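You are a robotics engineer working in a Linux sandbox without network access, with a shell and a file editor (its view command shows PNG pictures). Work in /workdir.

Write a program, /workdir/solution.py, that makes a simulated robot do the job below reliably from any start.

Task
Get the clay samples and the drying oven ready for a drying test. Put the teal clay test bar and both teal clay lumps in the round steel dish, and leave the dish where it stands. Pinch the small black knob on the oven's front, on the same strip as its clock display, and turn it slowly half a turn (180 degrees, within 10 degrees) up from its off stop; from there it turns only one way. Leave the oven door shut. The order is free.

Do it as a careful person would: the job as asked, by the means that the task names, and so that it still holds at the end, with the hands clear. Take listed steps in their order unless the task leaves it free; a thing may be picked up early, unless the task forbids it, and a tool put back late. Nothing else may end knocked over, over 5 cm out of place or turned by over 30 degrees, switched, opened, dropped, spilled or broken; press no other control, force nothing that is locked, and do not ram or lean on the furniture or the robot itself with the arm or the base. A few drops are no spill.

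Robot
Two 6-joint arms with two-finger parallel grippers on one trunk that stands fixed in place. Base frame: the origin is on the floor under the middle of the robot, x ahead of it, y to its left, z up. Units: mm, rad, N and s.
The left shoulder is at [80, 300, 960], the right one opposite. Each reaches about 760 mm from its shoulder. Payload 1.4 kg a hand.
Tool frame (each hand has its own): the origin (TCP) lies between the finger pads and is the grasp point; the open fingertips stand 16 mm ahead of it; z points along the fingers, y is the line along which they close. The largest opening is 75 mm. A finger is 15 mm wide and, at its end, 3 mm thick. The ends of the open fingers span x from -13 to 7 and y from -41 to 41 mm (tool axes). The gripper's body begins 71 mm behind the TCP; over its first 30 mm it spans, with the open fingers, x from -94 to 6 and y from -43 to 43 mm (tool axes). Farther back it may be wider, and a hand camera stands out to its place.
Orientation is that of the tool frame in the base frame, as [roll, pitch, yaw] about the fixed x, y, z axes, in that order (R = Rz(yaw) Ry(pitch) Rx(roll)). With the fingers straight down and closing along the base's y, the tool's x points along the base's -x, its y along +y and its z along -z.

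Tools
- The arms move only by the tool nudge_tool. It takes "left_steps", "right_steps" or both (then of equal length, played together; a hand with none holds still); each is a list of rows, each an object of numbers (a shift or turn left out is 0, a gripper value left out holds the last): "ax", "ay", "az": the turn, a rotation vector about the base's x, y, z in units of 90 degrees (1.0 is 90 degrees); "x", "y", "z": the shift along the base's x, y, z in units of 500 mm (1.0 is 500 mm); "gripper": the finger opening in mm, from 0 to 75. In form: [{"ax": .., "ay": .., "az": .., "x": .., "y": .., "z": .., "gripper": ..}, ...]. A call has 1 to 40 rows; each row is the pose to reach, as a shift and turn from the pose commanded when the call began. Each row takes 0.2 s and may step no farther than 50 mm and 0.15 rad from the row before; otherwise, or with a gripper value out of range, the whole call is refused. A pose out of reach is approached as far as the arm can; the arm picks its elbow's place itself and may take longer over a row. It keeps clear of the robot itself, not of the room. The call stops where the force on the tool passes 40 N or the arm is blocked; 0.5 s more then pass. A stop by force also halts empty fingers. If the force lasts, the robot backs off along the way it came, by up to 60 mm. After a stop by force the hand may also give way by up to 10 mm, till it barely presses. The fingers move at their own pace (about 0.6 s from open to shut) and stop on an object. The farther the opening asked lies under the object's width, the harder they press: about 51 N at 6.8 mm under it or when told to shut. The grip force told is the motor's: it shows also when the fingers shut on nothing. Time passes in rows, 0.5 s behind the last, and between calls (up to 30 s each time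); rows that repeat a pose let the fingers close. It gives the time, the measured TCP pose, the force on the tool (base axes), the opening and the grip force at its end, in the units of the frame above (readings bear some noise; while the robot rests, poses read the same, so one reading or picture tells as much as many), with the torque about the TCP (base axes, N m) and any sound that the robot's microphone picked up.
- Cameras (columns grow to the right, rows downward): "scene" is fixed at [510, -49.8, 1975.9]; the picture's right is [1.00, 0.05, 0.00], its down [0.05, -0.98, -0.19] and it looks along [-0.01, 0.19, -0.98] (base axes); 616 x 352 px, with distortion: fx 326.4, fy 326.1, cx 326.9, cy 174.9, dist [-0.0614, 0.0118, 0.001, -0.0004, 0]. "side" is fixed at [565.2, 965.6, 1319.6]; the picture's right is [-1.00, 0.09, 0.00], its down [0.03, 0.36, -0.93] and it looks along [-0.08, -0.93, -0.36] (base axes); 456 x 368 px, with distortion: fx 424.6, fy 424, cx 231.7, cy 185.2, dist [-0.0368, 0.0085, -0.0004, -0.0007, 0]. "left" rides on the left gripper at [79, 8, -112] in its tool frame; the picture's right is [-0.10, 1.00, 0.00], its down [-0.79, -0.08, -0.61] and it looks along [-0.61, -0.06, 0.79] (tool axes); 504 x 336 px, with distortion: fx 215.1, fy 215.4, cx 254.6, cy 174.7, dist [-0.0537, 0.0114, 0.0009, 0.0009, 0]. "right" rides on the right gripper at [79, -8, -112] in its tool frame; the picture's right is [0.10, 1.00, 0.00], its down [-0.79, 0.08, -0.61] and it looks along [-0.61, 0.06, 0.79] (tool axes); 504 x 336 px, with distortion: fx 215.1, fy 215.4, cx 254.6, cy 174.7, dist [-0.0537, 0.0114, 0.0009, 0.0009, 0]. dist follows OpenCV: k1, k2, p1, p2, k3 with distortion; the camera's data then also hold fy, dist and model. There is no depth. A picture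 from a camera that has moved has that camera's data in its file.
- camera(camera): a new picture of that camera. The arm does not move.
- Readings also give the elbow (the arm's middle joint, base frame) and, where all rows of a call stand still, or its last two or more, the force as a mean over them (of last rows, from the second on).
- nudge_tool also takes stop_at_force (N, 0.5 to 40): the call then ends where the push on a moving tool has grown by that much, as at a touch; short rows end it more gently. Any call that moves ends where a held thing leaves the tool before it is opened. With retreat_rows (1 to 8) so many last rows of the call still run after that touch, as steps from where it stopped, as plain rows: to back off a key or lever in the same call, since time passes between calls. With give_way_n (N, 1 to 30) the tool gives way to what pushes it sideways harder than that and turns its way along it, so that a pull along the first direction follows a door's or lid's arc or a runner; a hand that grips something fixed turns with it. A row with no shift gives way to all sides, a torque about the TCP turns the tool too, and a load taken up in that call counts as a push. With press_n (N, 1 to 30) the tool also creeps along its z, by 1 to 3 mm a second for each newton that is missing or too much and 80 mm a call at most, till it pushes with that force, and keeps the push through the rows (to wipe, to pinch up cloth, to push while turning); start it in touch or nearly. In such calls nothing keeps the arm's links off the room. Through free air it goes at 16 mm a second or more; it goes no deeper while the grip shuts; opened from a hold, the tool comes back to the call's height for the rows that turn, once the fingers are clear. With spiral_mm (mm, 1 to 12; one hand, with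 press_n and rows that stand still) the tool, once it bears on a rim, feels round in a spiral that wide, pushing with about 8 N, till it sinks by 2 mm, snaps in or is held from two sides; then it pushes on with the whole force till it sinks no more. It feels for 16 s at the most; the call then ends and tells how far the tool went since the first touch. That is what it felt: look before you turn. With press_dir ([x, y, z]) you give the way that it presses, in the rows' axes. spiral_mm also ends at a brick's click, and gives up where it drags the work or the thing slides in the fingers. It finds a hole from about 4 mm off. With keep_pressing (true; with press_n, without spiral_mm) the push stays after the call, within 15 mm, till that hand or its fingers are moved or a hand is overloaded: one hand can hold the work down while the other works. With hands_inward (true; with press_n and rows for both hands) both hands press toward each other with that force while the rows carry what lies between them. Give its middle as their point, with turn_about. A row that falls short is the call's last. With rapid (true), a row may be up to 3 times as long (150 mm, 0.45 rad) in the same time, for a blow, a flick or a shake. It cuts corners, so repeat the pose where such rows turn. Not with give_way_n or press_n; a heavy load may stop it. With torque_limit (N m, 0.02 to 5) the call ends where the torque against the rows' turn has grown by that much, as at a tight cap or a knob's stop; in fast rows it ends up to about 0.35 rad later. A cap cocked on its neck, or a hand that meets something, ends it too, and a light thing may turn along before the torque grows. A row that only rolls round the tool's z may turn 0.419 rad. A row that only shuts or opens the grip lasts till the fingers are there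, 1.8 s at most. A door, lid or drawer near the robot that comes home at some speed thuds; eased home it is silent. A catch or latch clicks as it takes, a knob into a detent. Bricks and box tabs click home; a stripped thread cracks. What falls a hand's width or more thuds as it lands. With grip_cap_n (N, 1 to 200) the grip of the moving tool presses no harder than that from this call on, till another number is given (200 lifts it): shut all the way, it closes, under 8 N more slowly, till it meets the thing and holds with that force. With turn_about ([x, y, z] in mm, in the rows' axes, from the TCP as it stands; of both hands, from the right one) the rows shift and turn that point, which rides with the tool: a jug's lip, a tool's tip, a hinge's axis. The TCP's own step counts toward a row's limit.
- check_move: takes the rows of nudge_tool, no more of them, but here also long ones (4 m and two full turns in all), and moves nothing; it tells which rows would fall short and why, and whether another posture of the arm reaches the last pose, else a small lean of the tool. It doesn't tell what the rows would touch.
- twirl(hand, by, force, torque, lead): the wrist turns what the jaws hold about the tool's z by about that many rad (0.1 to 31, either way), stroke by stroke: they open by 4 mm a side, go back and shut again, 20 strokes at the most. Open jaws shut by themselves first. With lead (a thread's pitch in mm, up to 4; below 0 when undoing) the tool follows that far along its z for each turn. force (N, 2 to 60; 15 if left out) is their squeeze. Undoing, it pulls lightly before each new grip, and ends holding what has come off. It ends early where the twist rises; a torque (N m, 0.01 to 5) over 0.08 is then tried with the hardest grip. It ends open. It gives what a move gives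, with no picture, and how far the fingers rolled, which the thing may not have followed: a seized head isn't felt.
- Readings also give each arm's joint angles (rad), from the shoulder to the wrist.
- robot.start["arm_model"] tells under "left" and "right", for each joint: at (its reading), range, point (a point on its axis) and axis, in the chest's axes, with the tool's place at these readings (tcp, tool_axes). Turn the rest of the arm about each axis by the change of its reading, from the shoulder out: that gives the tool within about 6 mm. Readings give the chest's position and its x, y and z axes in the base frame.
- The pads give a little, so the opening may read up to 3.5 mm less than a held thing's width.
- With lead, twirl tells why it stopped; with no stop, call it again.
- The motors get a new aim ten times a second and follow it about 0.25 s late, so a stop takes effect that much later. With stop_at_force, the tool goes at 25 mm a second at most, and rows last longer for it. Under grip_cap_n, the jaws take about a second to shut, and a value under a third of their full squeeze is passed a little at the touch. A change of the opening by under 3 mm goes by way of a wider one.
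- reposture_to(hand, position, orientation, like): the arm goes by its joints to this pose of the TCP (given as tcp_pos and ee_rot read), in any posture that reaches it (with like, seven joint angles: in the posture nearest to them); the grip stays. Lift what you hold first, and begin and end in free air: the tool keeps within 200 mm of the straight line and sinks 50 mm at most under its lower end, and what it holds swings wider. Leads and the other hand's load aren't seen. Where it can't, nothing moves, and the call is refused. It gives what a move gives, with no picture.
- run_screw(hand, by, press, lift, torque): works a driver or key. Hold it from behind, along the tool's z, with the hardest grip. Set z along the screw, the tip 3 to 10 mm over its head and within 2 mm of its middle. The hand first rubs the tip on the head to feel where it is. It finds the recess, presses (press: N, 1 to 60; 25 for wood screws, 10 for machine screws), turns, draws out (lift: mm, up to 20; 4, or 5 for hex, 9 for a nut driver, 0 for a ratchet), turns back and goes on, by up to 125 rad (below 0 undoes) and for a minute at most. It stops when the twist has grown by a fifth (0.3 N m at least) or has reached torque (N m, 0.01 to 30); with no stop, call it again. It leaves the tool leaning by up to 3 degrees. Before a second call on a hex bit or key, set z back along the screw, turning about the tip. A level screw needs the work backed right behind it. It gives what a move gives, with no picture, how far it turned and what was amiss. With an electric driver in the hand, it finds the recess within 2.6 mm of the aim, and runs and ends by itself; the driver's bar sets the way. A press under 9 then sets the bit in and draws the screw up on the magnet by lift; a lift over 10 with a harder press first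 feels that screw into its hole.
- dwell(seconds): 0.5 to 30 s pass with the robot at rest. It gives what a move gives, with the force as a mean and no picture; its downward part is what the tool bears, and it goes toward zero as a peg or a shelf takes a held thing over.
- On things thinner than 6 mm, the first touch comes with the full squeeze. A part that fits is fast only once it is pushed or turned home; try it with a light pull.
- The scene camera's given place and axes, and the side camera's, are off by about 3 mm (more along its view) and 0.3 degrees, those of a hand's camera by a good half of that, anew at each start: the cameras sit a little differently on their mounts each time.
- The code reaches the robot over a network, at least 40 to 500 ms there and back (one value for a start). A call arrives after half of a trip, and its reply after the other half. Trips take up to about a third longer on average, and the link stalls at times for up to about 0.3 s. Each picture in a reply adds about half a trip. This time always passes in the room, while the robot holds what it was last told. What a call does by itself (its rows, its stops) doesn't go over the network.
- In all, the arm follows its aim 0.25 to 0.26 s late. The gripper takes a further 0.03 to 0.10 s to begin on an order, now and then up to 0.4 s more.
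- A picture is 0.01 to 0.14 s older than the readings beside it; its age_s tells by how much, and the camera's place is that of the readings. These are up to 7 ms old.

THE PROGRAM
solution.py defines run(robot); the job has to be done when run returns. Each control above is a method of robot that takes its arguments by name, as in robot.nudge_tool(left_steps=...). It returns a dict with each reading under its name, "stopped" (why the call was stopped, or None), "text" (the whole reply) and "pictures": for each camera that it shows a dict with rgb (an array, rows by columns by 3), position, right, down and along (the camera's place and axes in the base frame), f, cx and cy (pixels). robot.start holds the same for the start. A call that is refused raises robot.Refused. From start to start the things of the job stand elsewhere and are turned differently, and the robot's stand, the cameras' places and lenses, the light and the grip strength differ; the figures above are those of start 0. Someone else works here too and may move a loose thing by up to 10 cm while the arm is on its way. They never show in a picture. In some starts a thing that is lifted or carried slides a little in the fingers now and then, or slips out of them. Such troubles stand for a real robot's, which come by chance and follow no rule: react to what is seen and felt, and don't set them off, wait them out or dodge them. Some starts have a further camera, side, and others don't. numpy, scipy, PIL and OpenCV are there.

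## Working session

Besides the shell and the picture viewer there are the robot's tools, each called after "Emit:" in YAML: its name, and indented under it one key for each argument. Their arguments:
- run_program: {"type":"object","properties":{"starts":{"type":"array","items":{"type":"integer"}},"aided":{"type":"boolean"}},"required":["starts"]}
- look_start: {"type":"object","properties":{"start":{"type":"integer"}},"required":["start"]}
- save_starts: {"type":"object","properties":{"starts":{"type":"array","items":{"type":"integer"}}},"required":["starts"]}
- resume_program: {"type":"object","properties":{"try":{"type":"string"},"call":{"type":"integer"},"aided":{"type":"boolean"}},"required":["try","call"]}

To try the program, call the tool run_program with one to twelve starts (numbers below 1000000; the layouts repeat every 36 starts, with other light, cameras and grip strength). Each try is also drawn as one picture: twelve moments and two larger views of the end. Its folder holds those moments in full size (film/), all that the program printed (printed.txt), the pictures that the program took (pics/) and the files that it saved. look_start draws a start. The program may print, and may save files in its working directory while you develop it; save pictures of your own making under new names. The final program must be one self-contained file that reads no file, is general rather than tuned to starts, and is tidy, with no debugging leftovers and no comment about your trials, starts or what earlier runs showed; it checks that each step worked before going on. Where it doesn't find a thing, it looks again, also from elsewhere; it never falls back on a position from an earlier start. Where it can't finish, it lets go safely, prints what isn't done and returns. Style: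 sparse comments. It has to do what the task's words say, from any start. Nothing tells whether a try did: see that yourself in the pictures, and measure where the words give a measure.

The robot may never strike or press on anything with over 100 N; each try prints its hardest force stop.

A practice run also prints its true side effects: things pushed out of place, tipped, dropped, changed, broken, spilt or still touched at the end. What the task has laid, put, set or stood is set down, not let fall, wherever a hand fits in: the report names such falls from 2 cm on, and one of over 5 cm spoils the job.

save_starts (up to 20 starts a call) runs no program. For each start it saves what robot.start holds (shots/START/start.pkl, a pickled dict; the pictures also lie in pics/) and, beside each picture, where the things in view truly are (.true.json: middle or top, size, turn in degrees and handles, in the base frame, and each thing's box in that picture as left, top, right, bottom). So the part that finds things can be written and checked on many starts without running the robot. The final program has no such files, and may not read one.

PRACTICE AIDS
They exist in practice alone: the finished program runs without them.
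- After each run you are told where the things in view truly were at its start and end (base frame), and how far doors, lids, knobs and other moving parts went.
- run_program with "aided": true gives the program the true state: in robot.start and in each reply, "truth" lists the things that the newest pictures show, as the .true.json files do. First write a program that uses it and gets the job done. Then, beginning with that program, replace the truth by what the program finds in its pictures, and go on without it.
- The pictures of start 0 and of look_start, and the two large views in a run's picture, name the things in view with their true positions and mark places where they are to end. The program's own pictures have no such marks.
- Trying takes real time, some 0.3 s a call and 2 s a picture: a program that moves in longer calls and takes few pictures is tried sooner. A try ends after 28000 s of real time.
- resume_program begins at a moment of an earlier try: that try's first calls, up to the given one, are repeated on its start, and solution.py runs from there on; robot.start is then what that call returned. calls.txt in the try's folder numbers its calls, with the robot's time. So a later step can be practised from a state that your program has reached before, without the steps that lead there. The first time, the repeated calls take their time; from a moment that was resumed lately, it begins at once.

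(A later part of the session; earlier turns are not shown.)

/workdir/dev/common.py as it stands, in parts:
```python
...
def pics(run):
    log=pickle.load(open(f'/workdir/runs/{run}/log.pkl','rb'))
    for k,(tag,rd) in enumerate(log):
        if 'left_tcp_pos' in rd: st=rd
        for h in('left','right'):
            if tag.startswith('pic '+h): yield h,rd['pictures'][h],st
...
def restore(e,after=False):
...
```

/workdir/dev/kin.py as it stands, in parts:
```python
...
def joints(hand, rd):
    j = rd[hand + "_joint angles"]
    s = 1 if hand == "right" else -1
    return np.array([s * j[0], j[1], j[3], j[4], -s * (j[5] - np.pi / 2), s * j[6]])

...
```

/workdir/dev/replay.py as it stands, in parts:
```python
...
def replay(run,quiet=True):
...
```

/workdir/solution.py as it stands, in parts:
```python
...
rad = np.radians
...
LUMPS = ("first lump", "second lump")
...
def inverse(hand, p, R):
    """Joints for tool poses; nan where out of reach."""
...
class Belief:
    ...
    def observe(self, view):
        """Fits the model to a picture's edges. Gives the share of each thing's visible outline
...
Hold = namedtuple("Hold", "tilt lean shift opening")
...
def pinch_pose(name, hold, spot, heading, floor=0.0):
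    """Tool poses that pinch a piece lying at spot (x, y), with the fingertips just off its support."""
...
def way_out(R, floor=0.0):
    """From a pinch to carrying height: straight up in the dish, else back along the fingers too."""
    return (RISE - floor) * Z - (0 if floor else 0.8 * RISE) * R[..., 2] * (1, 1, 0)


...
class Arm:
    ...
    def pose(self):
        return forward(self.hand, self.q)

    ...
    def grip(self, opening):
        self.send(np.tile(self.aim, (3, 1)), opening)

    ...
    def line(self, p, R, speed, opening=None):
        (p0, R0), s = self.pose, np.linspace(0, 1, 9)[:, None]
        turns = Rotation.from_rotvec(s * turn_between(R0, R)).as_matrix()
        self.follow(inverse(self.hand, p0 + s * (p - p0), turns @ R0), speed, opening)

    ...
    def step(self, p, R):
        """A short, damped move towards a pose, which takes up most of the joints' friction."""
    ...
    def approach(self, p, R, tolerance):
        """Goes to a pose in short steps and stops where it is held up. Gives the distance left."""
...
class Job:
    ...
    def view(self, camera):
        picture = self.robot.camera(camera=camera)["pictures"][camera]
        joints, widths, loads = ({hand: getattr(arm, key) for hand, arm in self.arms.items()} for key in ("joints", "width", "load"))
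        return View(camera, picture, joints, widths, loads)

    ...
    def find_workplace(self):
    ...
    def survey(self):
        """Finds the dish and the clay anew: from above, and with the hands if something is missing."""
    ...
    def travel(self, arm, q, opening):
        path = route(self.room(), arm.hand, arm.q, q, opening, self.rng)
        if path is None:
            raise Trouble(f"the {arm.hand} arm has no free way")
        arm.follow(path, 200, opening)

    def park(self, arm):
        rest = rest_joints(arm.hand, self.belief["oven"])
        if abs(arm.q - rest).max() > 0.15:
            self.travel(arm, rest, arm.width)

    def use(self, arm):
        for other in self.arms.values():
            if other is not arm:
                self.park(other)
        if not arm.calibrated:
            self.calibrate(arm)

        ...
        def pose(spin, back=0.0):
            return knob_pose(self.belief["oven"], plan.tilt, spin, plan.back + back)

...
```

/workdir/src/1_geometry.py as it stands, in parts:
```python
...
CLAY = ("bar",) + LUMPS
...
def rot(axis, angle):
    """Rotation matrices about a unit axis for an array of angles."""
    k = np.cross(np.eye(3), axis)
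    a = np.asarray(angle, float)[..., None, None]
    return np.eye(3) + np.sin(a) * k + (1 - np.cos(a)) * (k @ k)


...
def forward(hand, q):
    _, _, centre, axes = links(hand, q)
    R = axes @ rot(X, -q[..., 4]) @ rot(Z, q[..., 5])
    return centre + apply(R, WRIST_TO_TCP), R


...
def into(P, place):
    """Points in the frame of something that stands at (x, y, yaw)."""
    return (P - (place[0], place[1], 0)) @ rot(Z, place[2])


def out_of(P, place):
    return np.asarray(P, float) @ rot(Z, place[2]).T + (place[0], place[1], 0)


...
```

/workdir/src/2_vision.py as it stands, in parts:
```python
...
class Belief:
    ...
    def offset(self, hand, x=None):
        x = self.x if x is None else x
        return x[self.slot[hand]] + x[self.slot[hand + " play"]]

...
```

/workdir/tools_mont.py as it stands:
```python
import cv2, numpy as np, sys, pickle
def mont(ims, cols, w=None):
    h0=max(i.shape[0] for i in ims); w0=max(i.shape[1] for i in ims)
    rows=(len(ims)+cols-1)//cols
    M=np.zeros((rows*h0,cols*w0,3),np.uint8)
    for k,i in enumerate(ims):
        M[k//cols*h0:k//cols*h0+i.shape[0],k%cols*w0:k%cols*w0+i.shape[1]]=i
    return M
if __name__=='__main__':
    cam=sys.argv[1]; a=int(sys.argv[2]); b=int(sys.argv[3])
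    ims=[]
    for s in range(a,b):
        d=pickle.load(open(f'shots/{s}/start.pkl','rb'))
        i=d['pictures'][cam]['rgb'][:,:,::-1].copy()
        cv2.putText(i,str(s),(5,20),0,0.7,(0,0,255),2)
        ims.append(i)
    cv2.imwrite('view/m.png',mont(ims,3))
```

```bash
cd /workdir && sed -n '/^#104 t171 pick/,/^#141/p' runs/012_start8/trace.txt | grep -v "park" | cut -c1-200 | head -62; echo; sed -n '/^#35 t64 pick/,/^#59/p' runs/012_start0/trace.txt | grep -v "park" | cut -c1-200
```

```text
#104 t171 pick(right T(10.5 first lump right t38 l0 s0 o70 h30 None))
      #105 t177 r rows 13 tcp [517.2 -24.  980.5] F [-6.4 -5.  -3.2] w 70.5 0.1  
   #106 observe(view:right) -> {dish:0.90 firs:1.00 oven:0.93} off [-0.6  1.7 -2.4  3.6  1.2  3. ] tcp [-3.4 -2.2 -7.1]
      #107 t179 r rows 2 tcp [515.5 -22.  981.3] F [ 1.9 -0.7 -1.3] w 70.5 0.0  
      #108 t180 r rows 5 tcp [526.4 -16.9 956.4] F [3.9 3.1 2.7] w 70.5 0.1  
      #109 t182 r rows 2 tcp [528.4 -15.6 948.5] F [-1.9 -1.9 -0.1] w 70.5 0.0  
      #110 t183 r rows 2 tcp [531.7 -11.1 940.4] F [-4.5 -4.1  0.1] w 70.5 0.0  
      #111 t184 r rows 2 tcp [535.3 -11.  934.2] F [-6.  -2.8 -1.4] w 70.5 0.0  
      #112 t185 r rows 2 tcp [540.1  -7.6 928.2] F [-8.4 -4.4 -1.2] w 70.5 0.1  
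   #112 approach([536.4  -9.9 918.9] arr 2.00) -> 1.19 err [0.3 0.1 1.1] sag [ 0.  -0.1  0.1  0.1 -0.  -0. ]
      #113 t187 r rows 3 tcp [549.9  -2.  939.7] F [-1.6 -0.9  1.7] w 0.0 43.0  
Starting over, as the fingers missed the first lump.
#113 t187 recover(right)
      #114 t188 r rows 3 tcp [544.4  -5.1 931.4] F [-2.  -0.5  0.1] w 49.5 0.0  
      #115 t191 r rows 7 tcp [527.5 -15.8 987.4] F [-0.4 -0.6 -1.7] w 49.5 0.1  
#115 t191 survey()
      #116 t194 r rows 13 tcp [ 392.1 -302.5 1063.4] F [2.9 0.7 3.5] w 49.5 0.0  
   #117 find_dish( view:scene) -> [0.76 [ 602.1 -186.1    0. ]] 
   #117 find_clay( view:scene) -> [[True [ 604.1 -204.1    0. ]] [False [526.  -10.2   0. ]] [False [683.8 333.9   0. ]]] 
   #117 observe(view:scene) -> {dish:0.84 firs:1.00 oven:0.98 seco:1.00} 
   #117 survey() -> None {dish:[ 604.8 -187.     0. ] firs:[525.9 -10.7   0. ] oven:[ 713.  -183.5    0. ] seco:[684.3 336.6   0. ]} in {bar:[ 604.1 -204.1    0. ]}
      TRUE bar[602.0, -206.0, 926.0, 180.0, 0] dish[607.0, -194.0, 921.0, 56.0, 0] lump0[529.0, -17.0, 909.0, -125.0, 22] lump1[685.0, 326.0, 910.0, -49.0, 26]
#117 t194 pick(right T(10.5 first lump right t38 l0 s0 o70 h30 None))
      #118 t200 r rows 13 tcp [499.9 -27.9 980.5] F [-6.5 -5.2 -1.9] w 69.5 0.2  
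   #119 observe(view:right) -> {dish:0.88 firs:1.00 oven:0.90} off [-0.6  1.7 -2.4  3.5  1.1  3.1] tcp [-3.2 -1.8 -6.9]
      #120 t202 r rows 2 tcp [499.1 -24.3 981.8] F [-5.5 -3.6 -2.1] w 69.5 0.0  
      #121 t204 r rows 5 tcp [507.1 -18.4 954.8] F [-3.4 -3.   0.5] w 69.5 0.0  
      #122 t205 r rows 2 tcp [508.7 -17.4 944.4] F [-3.6 -2.3 -0.5] w 69.5 0.1  
      #123 t206 r rows 2 tcp [516.6 -12.5 942.5] F [3.1 2.  2. ] w 69.5 0.0  
      #124 t208 r rows 3 tcp [518.6 -12.9 934.9] F [2.8 2.6 2.1] w 69.5 0.0  
      #125 t209 r rows 2 tcp [521.3 -11.7 926.7] F [-1.1 -0.4 -0.1] w 69.5 0.0  
   #125 approach([519.  -12.6 918.9] arr 2.00) -> 1.48 err [-0.3 -1.3  0.5] sag [ 0.   0.1 -0.2  0.  -0.  -0.1]
      #126 t211 r rows 3 tcp [530.3  -6.7 937.3] F [-2.  -1.4  2. ] w 28.3 59.3  
      #127 t213 r rows 7 tcp [522.6 -12.  984. ] F [-1.5 -0.9 -3.5] w 28.3 59.3  
         held lump [ -2.7  -6.8 -19.1] tilt 37
   #127 pick(right T(10.5 first lump right t38 l0 s0 o70 h30 None)) -> None {dish:[ 605.6 -186.4    0. ] oven:[ 712.9 -183.5    0. ] seco:[684.3 336.6   0. ]} in {bar:[ 604.1 -204.1    0. ]}
      TRUE bar[602.0, -206.0, 926.0, 180.0, 0] dish[607.0, -194.0, 921.0, 56.0, 0] lump0[520.0, -21.0, 957.0, -156.0, 37] lump1[685.0, 326.0, 910.0, -49.0, 26]
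#127 t213 set_down(right T(10.5 first lump right t38 l0 s0 o70 h30 None))
      #128 t216 r rows 11 tcp [ 616.5 -152.4  984.8] F [-9.4 -3.2 -3.5] w 28.3 59.1  
         held lump [  1.7  -4.2 -16.3] tilt 38
   #129 find_dish( view:right) -> [0.40 [ 604.  -190.2    0. ]] 
   #129 observe(view:right) -> {dish:0.88 oven:0.96} off [-0.2  1.7 -2.4  3.3  1.3  3. ] tcp [-5.   2.6 -8.3]
   #129 check_dish(view:right) -> True 
      #130 t218 r rows 2 tcp [ 617. -158.  985.] F [ 2.5  0.9 -1.9] w 28.3 59.4  
         held lump [  1.9  -6.2 -17.2] tilt 38
      #131 t219 r rows 3 tcp [ 615.8 -159.4  973. ] F [-11.7  -3.7  -3.7] w 28.3 59.0  
         held lump [  1.4  -6.9 -15.2] tilt 37
      #132 t220 r rows 2 tcp [ 616.4 -156.2  963.9] F [-6.6 -2.9 -2.9] w 28.3 59.2  
         held lump [  1.7  -9.1 -17.2] tilt 37
      #133 t222 r rows 2 tcp [ 617.6 -158.   957.6] F [5.6 2.  1. ] w 28.3 59.0  
         held lump [  1.3  -6.4 -17.1] tilt 38
      #134 t223 r rows 2 tcp [ 616.7 -156.   951.9] F [5.7 1.2 1. ] w 28.3 58.9  
         held lump [  1.1  -9.1 -18.1] tilt 38
      #135 t224 r rows 2 tcp [ 618.8 -157.2  951.5] F [7.1 2.2 4. ] w 28.3 58.6  
         held lump [  1.6  -8.  -17.2] tilt 38
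      #136 t225 r rows 2 tcp [ 621.3 -155.5  950.8] F [4.8 2.1 6.5] w 28.3 58.6  
         held lump [  2.   -9.2 -16.1] tilt 38
      #137 t226 r rows 2 tcp [ 621.1 -155.5  951.2] F [7.3 2.2 4.2] w 28.3 58.7  
         held lump [  2.1  -9.1 -16.5] tilt 38
   #137 approach([ 611.2 -154.9  931.9] arr 2.50) -> 12.37 err [ 5.6  2.  10.6] sag [-0.   0.  -0.2  0.  -0.  -0. ]
#137 t226 let_go(right [ 0.  0. 43.])
      #138 t228 r rows 3 tcp [ 617.6 -156.7  945.1] F [2.8 1.2 1.5] w 38.3 0.0  

#35 t64 pick(left T(7.8 first lump left t45 l0 s0 o70 h15 None))
      #36 t69 l rows 11 tcp [575.4 440.3 973.5] F [-8.3 -3.3 -3.2] w 69.5 0.1  
   #37 observe(view:left) -> {firs:1.00} off [ 0.1  1.3 -2.7  2.8  1.8  0.7] tcp [-0.9  6.2 -1. ]
      #38 t71 l rows 2 tcp [576.3 449.6 976.3] F [-3.6 -1.3 -0.1] w 69.5 0.0  
   #39 observe(view:left) -> {firs:1.00} off [ 0.   1.3 -2.6  2.8  1.7  0.8] tcp [-1.2  6.  -1. ]
      #40 t73 l rows 5 tcp [589.9 454.  950.7] F [-3.9 -2.2  0.3] w 69.5 0.0  
      #41 t74 l rows 2 tcp [593.8 455.2 942.3] F [-4.9 -1.8 -0.9] w 69.5 0.1  
      #42 t76 l rows 2 tcp [598.7 456.9 935.9] F [-5.7 -1.1 -0.4] w 69.5 0.1  
      #43 t77 l rows 2 tcp [604.1 455.5 928.2] F [-5.7 -1.7 -1. ] w 69.5 0.1  
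      #44 t78 l rows 2 tcp [608.2 458.3 922. ] F [-10.6  -4.1  -1.1] w 69.5 0.1  
      #45 t79 l rows 2 tcp [609.4 459.7 923.2] F [-3.1 -1.3  0.8] w 69.5 0.1  
      #46 t80 l rows 2 tcp [608.6 459.6 922.6] F [ 2.4  0.  -0.5] w 69.5 0.0  
   #46 approach([606.2 465.3 918.3] arr 2.00) -> 2.72 err [ 1.7 -0.2  2. ] sag [-0.1  0.3 -0.6  0.4  0.1 -0.1]
      #47 t82 l rows 3 tcp [608.1 460.2 922.4] F [2.8 0.2 0.5] w 28.8 51.1  
      #48 t84 l rows 7 tcp [607.8 460.1 973.2] F [-2.3 -0.9 -4.7] w 19.4 51.0  
         held lump [-10.4 -13.4 -15.6] tilt 60
   #48 pick(left T(7.8 first lump left t45 l0 s0 o70 h15 None)) -> None {dish:[629.   17.1   0. ] oven:[ 719.4 -187.4   -0.1] seco:[566.3 257.5   0. ]} in {bar:[643.1  22.2   2.4]}
      TRUE bar[632.0, 21.0, 926.0, -46.0, 0] dish[623.0, 13.0, 921.0, -36.0, 0] lump0[560.0, 253.0, 909.0, -79.0, 22] lump1[599.0, 451.0, 955.0, 16.0, 60]
#48 t84 set_down(left T(7.8 first lump left t45 l0 s0 o70 h15 None))
      #49 t90 l rows 26 tcp [593.4   5.1 977.4] F [-12.7   6.6  -5.1] w 19.4 51.0  
         held lump [ -7.5  -5.1 -13.2] tilt 60
   #50 find_dish( view:left) -> [0.29 [626.8  12.2   0. ]] 
   #50 observe(view:left) -> {dish:0.84 oven:0.91} off [ 0.2  1.5 -2.6  3.1  2.   0.9] tcp [ 1.4  9.2 -5. ]
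   #50 check_dish(view:left) -> True 
      #51 t92 l rows 3 tcp [590.8   2.2 977.6] F [-2.4  2.4 -2.1] w 19.4 51.1  
         held lump [ -6.5  -7.2 -13.1] tilt 60
      #52 t94 l rows 2 tcp [592.4   1.  982.5] F [-5.1  2.8 -4. ] w 19.4 51.5  
         held lump [ -6.1  -6.9 -14. ] tilt 60
      #53 t95 l rows 2 tcp [592.3   3.4 974.4] F [12.4 -7.5  2.2] w 19.4 51.4  
         held lump [ -6.1  -9.1 -14.6] tilt 60
      #54 t96 l rows 2 tcp [590.9   1.4 975.4] F [ 1.3  1.1 -3.4] w 19.4 51.4  
         held lump [ -6.8  -8.1 -14.1] tilt 60
      #55 t97 l rows 4 tcp [592.    0.9 971.5] F [-2.9  1.8 -1.2] w 0.0 38.9 stopped in row 4 (left hand): the held thing left the tool; the commanded pose is now the measured one 
Starting over, as the left arm was stopped (stopped in row 4 (left hand): the held thing left the tool; the commanded pose is now the measured one).
#55 t97 recover(left)
      #56 t99 l rows 3 tcp [592.1   0.9 971.5] F [ 3.  -2.1  1.3] w 49.7 0.2  
      #57 t101 l rows 3 tcp [585.9   5.1 983.7] F [ 7.3 -3.   1.2] w 49.7 0.1  
#57 t101 survey()
      #58 t104 l rows 15 tcp [ 391.   291.6 1057.5] F [ 3.7 -1.2  4.3] w 49.7 0.1  
   #59 find_dish( view:scene) -> [0.80 [629.1  16.2   0. ]] 
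   #59 find_clay( view:scene) -> [[True [639.1  30.2   2.2]] [False [567.4 258.3   0. ]] [False [599.1  16.2   0. ]]] 
   #59 observe(view:scene) -> {dish:1.00 firs:1.00 oven:0.83} 
   #59 survey() -> None {dish:[628.8  17.1  -0. ] firs:[566.4 258.    0. ] oven:[ 719.8 -187.4   -0.1]} in {bar:[639.1  30.2   2.2] seco:[599.1  16.2   0. ]}
      TRUE bar[633.0, 22.0, 926.0, -49.0, 0] dish[623.0, 13.0, 921.0, -36.0, 0] lump0[560.0, 253.0, 909.0, -79.0, 22] lump1[592.0, 10.0, 924.0, 45.0, 26]
```

```bash
cd /workdir && cat > dev/ex_grip.py <<'E'
def run(robot):
    import pickle
    truth={}
    class R:
        start=robot.start; cap=200
        def __getattr__(s,n):
            def call(**k):
                if n=='nudge_tool': k['grip_cap_n']=s.cap
                rd=getattr(robot,n)(**k)
                if rd.get('truth'): truth['all']=rd['truth']
                return rd
            return call
    r=R(); job=Job(r); job.find_workplace(); job.survey(); arm=job.arms['left']; job.use(arm); rng=np.random.default_rng(int(robot.start['left_tcp_pos'][0]*10)); out=[]
    job.park(arm); job.survey()
    def lumps(): return [t for t in truth['all'] if t['name']=='clay lump']
    shift=np.mean([min((job.belief[n][:2]-t['centre'][:2] for n in LUMPS),key=np.linalg.norm) for t in lumps()],0)
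    print('shift',shift)
    for which in (0,1):
        home=np.array([(560,290),(590,450)][which],float); first=True
        def me(): return min(lumps(),key=lambda t:np.linalg.norm(np.array(t['centre'][:2])-home))
        for k in range(44):
            cap,press=[(200,0),(200,1),(16,0),(16,1)][k%4]
            t0=me(); spot=np.array(t0['centre'][:2])+shift+rng.normal(size=2)*2
            if np.linalg.norm(spot-home)>70: break
            hold=Hold(rad(rng.uniform(32,48)),0,0,70.); h=rng.uniform(-.45,.3)+.3*which
            p,Rr=pinch_pose('first lump',hold,spot,h)
            try:
                r.cap=200
                if first: job.belief.known-=set(LUMPS); job.travel(arm,inverse('left',p+way_out(Rr),Rr),70); job.belief.observe(job.view('left')); first=False
                arm.line(p+.55*way_out(Rr),Rr,120,70); arm.approach(p,Rr,2.)
                z0=arm.pose[0][2]-p[2]
                if press:
                    arm.step(p-5*Z,Rr); arm.step(p-5*Z,Rr)
                a=arm.pose[0]; r.cap=cap; arm.grip(0); d=arm.pose[0]-a; w1=arm.width
                e=dict(which=which,cap=cap,press=press,z0=z0,z1=a[2]-p[2],d=d,w1=w1,t0=t0,h=h,tilt=hold.tilt,held=False); out.append(e)
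                if w1>10:
                    h2=h+rng.uniform(-.1,.6)-.3; p2,R2=pinch_pose('first lump',hold,home+shift,h2)
                    arm.line(p+30*Z,Rr,90); arm.line(p2+25*Z,R2,150); e.update(held=arm.width>10,w2=arm.width,t1=me())
                    arm.line(p2+(2+max(d[2],0))*Z,R2,80)
            except Trouble as t: print(k,t)
            r.cap=200; arm.grip(60); pp,RR=arm.pose; arm.line(pp+.6*way_out(RR),RR,120)
        pp,RR=arm.pose; arm.line(pp+30*Z-20*X,RR,120)
    pickle.dump(out,open('out.pkl','wb'))
E
cat src/[1-5]*.py dev/ex_grip.py > solution.py
```

```text
(no output)
```

Emit:
run_program:
  starts: [0,36]
  aided: true

```text
start 0: the program ran to its end; ended at 1791 s after 1126 calls; force stops 0; side effects: none; picture: runs/013_start0/film.png
truly, at the start (base frame, mm): clay test bar middle [668.0, 248.0, 912.0], turned -40.0 degrees; steel parts dish middle [623.0, 13.0, 921.0], turned -36.0 degrees; clay lump middle [560.0, 253.0, 909.0], turned -79.0 degrees; clay lump middle [607.0, 454.0, 910.0], turned 19.0 degrees; drying oven heat dial middle [704.0, -190.0, 972.0], turned to 0.0 degrees (shut 0.0, open 270.0); bench scale tare button middle [776.0, 470.0, 964.0], slid to -0.0 (shut 0.0, open 2.0)
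truly, at the end (base frame, mm): clay test bar middle [668.0, 248.0, 912.0], turned -40.0 degrees; steel parts dish middle [623.0, 13.0, 921.0], turned -36.0 degrees; clay lump middle [556.0, 288.0, 909.0], turned -32.0 degrees; clay lump middle [593.0, 447.0, 910.0], turned -172.0 degrees; drying oven heat dial middle [704.0, -190.0, 972.0], turned to 0.0 degrees (shut 0.0, open 270.0); bench scale tare button middle [776.0, 470.0, 964.0], slid to -0.0 (shut 0.0, open 2.0); bench scale middle [920.0, 530.0, 1110.0], turned -90.0 degrees
truly, parts that move: drying oven heat dial turns from 0 (shut) to 270 (open) degrees: 0 at the start, 0 to 0 on the way, 0 at the end; bench scale tare button slides from 0 (shut) to 2 (open) mm: -0 at the start, -0 to -0 on the way, -0 at the end; drying oven door turns from 0 (shut) to 110 (open) degrees: 0 at the start, 0 to 0 on the way, 0 at the end
shift [5.13131354 5.40432539]
32 the left arm was stopped (stopped in row 1 (left hand): the held thing left the tool; the commanded pose is now the measured one)
10 the left arm was stopped (stopped in row 4 (left hand): the held thing left the tool; the commanded pose is now the measured one)
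19 the left arm was stopped (stopped in row 4 (left hand): the held thing left the tool; the commanded pose is now the measured one)

start 36: the program ran to its end; ended at 2027 s after 1111 calls; force stops 0; side effects: none; picture: runs/013_start36/film.png
truly, at the start (base frame, mm): clay test bar middle [668.0, 248.0, 912.0], turned -40.0 degrees; steel parts dish middle [623.0, 13.0, 921.0], turned -36.0 degrees; clay lump middle [560.0, 253.0, 909.0], turned -79.0 degrees; clay lump middle [607.0, 454.0, 910.0], turned 19.0 degrees; drying oven heat dial middle [704.0, -190.0, 972.0], turned to 0.0 degrees (shut 0.0, open 270.0); bench scale tare button middle [776.0, 470.0, 964.0], slid to -0.0 (shut 0.0, open 2.0)
truly, at the end (base frame, mm): clay test bar middle [670.0, 247.0, 912.0], turned -40.0 degrees; steel parts dish middle [623.0, 13.0, 921.0], turned -36.0 degrees; clay lump middle [556.0, 289.0, 909.0], turned -20.0 degrees; clay lump middle [592.0, 447.0, 910.0], turned 18.0 degrees; drying oven heat dial middle [704.0, -190.0, 972.0], turned to 0.0 degrees (shut 0.0, open 270.0); bench scale tare button middle [776.0, 470.0, 964.0], slid to -0.0 (shut 0.0, open 2.0); bench scale middle [920.0, 530.0, 1110.0], turned -90.0 degrees
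truly, parts that move: drying oven heat dial turns from 0 (shut) to 270 (open) degrees: 0 at the start, 0 to 0 on the way, 0 at the end; bench scale tare button slides from 0 (shut) to 2 (open) mm: -0 at the start, -0 to -0 on the way, -0 at the end; drying oven door turns from 0 (shut) to 110 (open) degrees: 0 at the start, 0 to 0 on the way, 0 at the end
shift [-0.47222824  0.82616264]
7 the left arm was stopped (stopped in row 4 (left hand): the held thing left the tool; the commanded pose is now the measured one)
35 the left arm was stopped (stopped in row 1 (left hand): the held thing left the tool; the commanded pose is now the measured one)
34 the left arm was stopped (stopped in row 4 (left hand): the held thing left the tool; the commanded pose is now the measured one)
```

```bash
cd /workdir && cat runs/013*/printed.txt | cut -c1-120 | head -30; python3 - <<'E'
import pickle,numpy as np,glob
np.set_printoptions(precision=1,suppress=True,linewidth=200)
O=sum([pickle.load(open(f,'rb')) for f in glob.glob('runs/013*/out.pkl')],[])
for which in (0,1):
  for cap,press in [(200,0),(200,1),(16,0),(16,1)]:
    S=[e for e in O if (e['which'],e['cap'],e['press'])==(which,cap,press)]
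    if not S: continue
    print(which,cap,press,len(S),'held',sum(e['held'] for e in S),'z1 %.1f'%np.mean([e['z1'] for e in S]))
    print('   dz',np.array([e['d'][2] for e in S]).round().astype(int)); print('   w2',np.array([e.get('w2',0) for e in S]).round().astype(int)); print('   tilt',np.array([e['t1']['tilt'] if 't1' in e else -1 for e in S]))
E
```

```text
shift [5.13131354 5.40432539]
32 the left arm was stopped (stopped in row 1 (left hand): the held thing left the tool; the commanded pose is now the m
10 the left arm was stopped (stopped in row 4 (left hand): the held thing left the tool; the commanded pose is now the m
19 the left arm was stopped (stopped in row 4 (left hand): the held thing left the tool; the commanded pose is now the m
shift [-0.47222824  0.82616264]
7 the left arm was stopped (stopped in row 4 (left hand): the held thing left the tool; the commanded pose is now the me
35 the left arm was stopped (stopped in row 1 (left hand): the held thing left the tool; the commanded pose is now the m
34 the left arm was stopped (stopped in row 4 (left hand): the held thing left the tool; the commanded pose is now the m
0 200 0 21 held 18 z1 0.3
   dz [ 1 10 -1  8  1  0  4  0  5 -1 -2  0  0  0  6  3  1  0  0  0  8]
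   w2 [45  0 34 31  0 34 31 34 30 35 35 44 45 45  0 32 31 34 34 34 31]
   tilt [23 -1 23 37 -1 22 41 22 33 23 22 23 22 22 -1 33 40 22 22 22 37]
0 200 1 22 held 22 z1 -1.4
   dz [-1  0  0  2  6  0  0  1  0  0  5  0  0  1  1  0  3  1  2  0  4  0]
   w2 [45 36 42 34 32 34 35 34 32 34 32 45 44 41 33 35 31 33 33 34 31 33]
   tilt [23 21 23 25 34 22 22 23 25 22 33 23 22 23 24 22 33 26 27 22 34 26]
0 16 0 22 held 22 z1 0.2
   dz [-1 -1  0  0  0  0 -1  0 -1  1  2  0 -1 -1  1  1  1 -1  0  0  0  2]
   w2 [45 34 41 35 35 35 34 36 46 34 32 45 45 42 38 34 30 35 35 35 35 32]
   tilt [22 22 22 24 25 26 26 22 22 27 32 23 22 22 22 22 32 22 22 22 23 34]
0 16 1 21 held 19 z1 -1.4
   dz [ 0  0  0  0  0  1  0  0  1 -1  0 -1  0  1  0  0  0  0  1  0  0]
   w2 [41  0 40 41 35 35 36 35 34 35 45 45  0 34 35 34 34 33 27 35 35]
   tilt [22 -1 22 22 21 22 22 22 28 21 23 23 -1 27 22 22 28 20 13 21 22]
1 200 0 22 held 20 z1 1.1
   dz [ 0  0  1  0  2  7 -1  0  2 -2  1  0  0  0  1  1  0 -1  1  0  1 -1]
   w2 [34 36 30 32 31 25 30 30 33 30 35 31 32 31  0 38 31 30 34 30  0 32]
   tilt [27 25 28 28 27 54 27 27 32 27 32 27 27 29 -1 28 27 28 26 27 -1 27]
1 200 1 22 held 21 z1 -0.8
   dz [ 0  0  0 -1 -1 -1  0  0 -1  0  0  0  1  1  3  4 -1  0  2 -1  3  0]
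   w2 [37 30 37 32 36 33 31 31 32 30 35  0 29 32 25 24 30 29 24 30 25 30]
   tilt [25 27 26 29 27 33 26 27 27 27 28 -1 29 28 48 48 26 27 40 27 44 27]
1 16 0 22 held 20 z1 0.5
   dz [-2  1 -1 -1 -1 -1  0  0 -1  0 -1  0  1  1 -1  0  0  0  0 -1 -2 -1]
   w2 [32 30 32 30 31 33 31 31  0 34 32 29 32  0 31 35 28 31 35 34 31 31]
   tilt [26 28 26 27 27 26 27 27 -1 27 27 37 27 -1 27 29 26 27 28 27 27 27]
1 16 1 22 held 21 z1 -1.1
   dz [ 0  0  0  1 -1 -1  1  0  0 -1  0  0  0  0  0  0  1  0  0  0  1  0]
   w2 [33 37 31 31 32 31 32 35 35 30 32 30 31 30 35  0 31 33 32 34 31 32]
   tilt [28 26 27 27 27 27 30 28 28 27 27 27 27 27 27 -1 25 35 31 27 27 27]
```

```bash
cd /workdir && python3 - <<'E'
import pickle,numpy as np,glob
np.set_printoptions(precision=1,suppress=True,linewidth=200)
for f in sorted(glob.glob('runs/013*/out.pkl')):
    O=pickle.load(open(f,'rb'))
    for k,e in enumerate(O):
        rel=(np.degrees(e['h'])-e['t0']['yaw'])%180
        if not e['held']: print(f[9:16],k,e['which'],e['cap'],e['press'],'z1 %.1f'%e['z1'],e['d'],'w1',e['w1'],'rel %.0f'%rel,'tilt %.0f'%np.degrees(e['tilt']),e['t0']['tilt'])
O=sum([pickle.load(open(f,'rb')) for f in glob.glob('runs/013*/out.pkl')],[])
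for w in (0,1):
    S=sorted([e for e in O if e['which']==w and e['cap']==16],key=lambda e:(np.degrees(e['h'])-e['t0']['yaw'])%180)
    print(w,' '.join('%d:%d>%d'%((np.degrees(e['h'])-e['t0']['yaw'])%180,e['w1'],e.get('w2',0)) for e in S))
print(O[0]['t0'],O[-1]['t0'])
E
grep -n -B2 -A1 "left the tool" runs/013_start36/calls.txt | cut -c1-220 | head -20
```

```text
start0/ 11 0 16 1 z1 -0.8 [6.9 0.1 0. ] w1 0.0 rel 74 tilt 37 22
start0/ 12 0 200 0 z1 0.6 [5.6 0.5 5.6] w1 0.0 rel 42 tilt 47 22
start0/ 44 1 200 1 z1 -0.2 [ 4.7  0.6 -0.2] w1 0.0 rel 173 tilt 34 26
start0/ 53 1 16 0 z1 0.6 [3.  1.3 1.3] w1 37.4 rel 24 tilt 45 26
start0/ 55 1 200 0 z1 0.1 [3.  1.8 0.9] w1 0.0 rel 156 tilt 32 26
start0/ 62 1 16 1 z1 -0.5 [ 3.8  0.7 -0.1] w1 31.7 rel 3 tilt 34 26
start0/ 79 1 200 0 z1 17.3 [0.5 0.6 0.6] w1 0.0 rel 146 tilt 37 26
start36 4 0 200 0 z1 0.7 [5.2 0.9 9.9] w1 0.0 rel 62 tilt 36 22
start36 7 0 16 1 z1 -2.7 [ 0.8 -1.2  0.5] w1 37.1 rel 29 tilt 43 22
start36 16 0 200 0 z1 0.3 [3.2 0.2 1.3] w1 0.0 rel 66 tilt 44 22
start36 77 1 16 0 z1 0.8 [ 1.9  1.2 -0.6] w1 34.6 rel 10 tilt 38 26
0 2:34>34 3:34>34 3:34>34 8:34>34 9:34>34 11:35>35 17:34>34 19:34>34 20:35>34 21:36>36 22:35>34 22:35>35 26:35>34 28:34>32 29:37>0 30:34>33 30:34>33 30:34>34 32:34>34 35:35>33 36:37>37 41:39>39 42:34>33 43:32>30 44:35>31 56:41>41 57:41>41 58:41>41 62:41>41 74:0>0 75:44>44 77:44>44 79:45>45 102:45>45 105:45>45 143:46>46 162:30>27 167:33>33 169:33>33 171:33>33 176:35>35 176:36>36 177:34>34
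1 2:34>34 2:31>0 3:34>34 4:34>34 5:35>34 9:34>0 12:37>37 12:34>32 12:34>34 23:37>0 120:35>35 128:33>33 129:31>31 133:32>30 136:31>31 137:28>28 138:31>31 143:31>31 145:30>30 150:30>30 152:30>30 153:30>30 154:31>31 154:30>30 155:30>30 155:31>30 156:31>31 157:31>31 158:31>31 159:31>31 160:31>31 160:31>31 160:32>32 161:31>31 162:31>31 163:31>31 164:31>31 166:32>32 168:32>32 171:32>32 173:32>32 174:32>31 178:33>33 179:29>28
{'name': 'clay lump', 'centre': [560.0, 253.0, 909.0], 'size': [45.0, 38.0, 28.0], 'yaw': -79.0, 'tilt': 22, 'foot_top_z': [886.0, 932.0]} {'name': 'clay lump', 'centre': [591.0, 449.0, 910.0], 'size': [45.0, 38.0, 28.0], 'yaw': -154.0, 'tilt': 26, 'foot_top_z': [888.0, 932.0]}
```

```bash
cd /workdir/dev && cat > t_lump.py <<'E'
from common import *
RUNS=[r for r in sorted(os.listdir('/workdir/runs')) if r[:3] in sys.argv[1:]]
rows=[]
for run in RUNS:
    O=replay(run)
    for k,e in enumerate(O):
        if 'pick' in e['callers'] and e['res'] and (k+1==len(O) or 'pick' not in O[k+1]['callers']):
            b0,v=restore(e); b1,_=restore(e,True); T=e['truth']
            p,R=forward(v.name,v.joints[v.name]+b1.offset(v.name)); h=np.arctan2(R[1,2],R[0,2])
            name=min((n for n in CLAY if n in e['known']),key=lambda n:np.linalg.norm(b1[n][:2]-(p+45*R[:,2])[:2]))
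            dial=[t for n,t in T.items() if 'dial' in n][0]; ov=np.r_[dial['pivot'][:2],np.arctan2(dial['axis'][1],dial['axis'][0])]
            def err(b):
                w=out_of(into(np.r_[b[name][:2],900],b['oven']),ov)
                n,t=min(((n,t) for n,t in T.items() if 'clay' in n),key=lambda t:np.linalg.norm(w[:2]-t[1]['centre'][:2]))
                return ((w-t['centre'])@rot(Z,h))[:2],t
            (e0,t),(e1,_)=err(b0),err(b1)
            rows.append(('bar' if name=='bar' else 'l%d'%t['centre'][2],*e0,*e1))
for k in sorted({r[0] for r in rows}):
    A=np.array([r[1:] for r in rows if r[0]==k]); print(k,len(A),'mean',A.mean(0),'sd',A.std(0)); print('   ',A[:,0].round(),'\n   ',A[:,2].round())
E
python3 t_lump.py 012
```

```text
bar 11 mean [0.55 1.07 1.21 0.63] sd [1.61 0.93 2.19 0.99]
    [ 1.  3.  1. -2.  2.  1. -0.  2.  2. -2. -1.] 
    [-1.  5. -2.  3.  1.  0.  1.  4.  2. -1.  2.]
l909 11 mean [-0.78  0.55 -2.54  0.72] sd [2.01 1.06 2.99 1.34]
    [ 1. -4. -4.  0. -1. -2.  0. -1.  0. -1.  3.] 
    [-1. -5. -7. -4.  2. -5. -3. -5. -1. -2.  3.]
l910 13 mean [2.15 3.24 3.14 2.78] sd [2.58 2.91 2.16 2.58]
    [ 2.  3.  4.  2.  4. -6.  2.  1.  4.  2.  3.  4.  4.] 
    [ 2.  2.  5.  2.  3. -1.  5.  1.  4.  0.  6.  5.  5.]
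```

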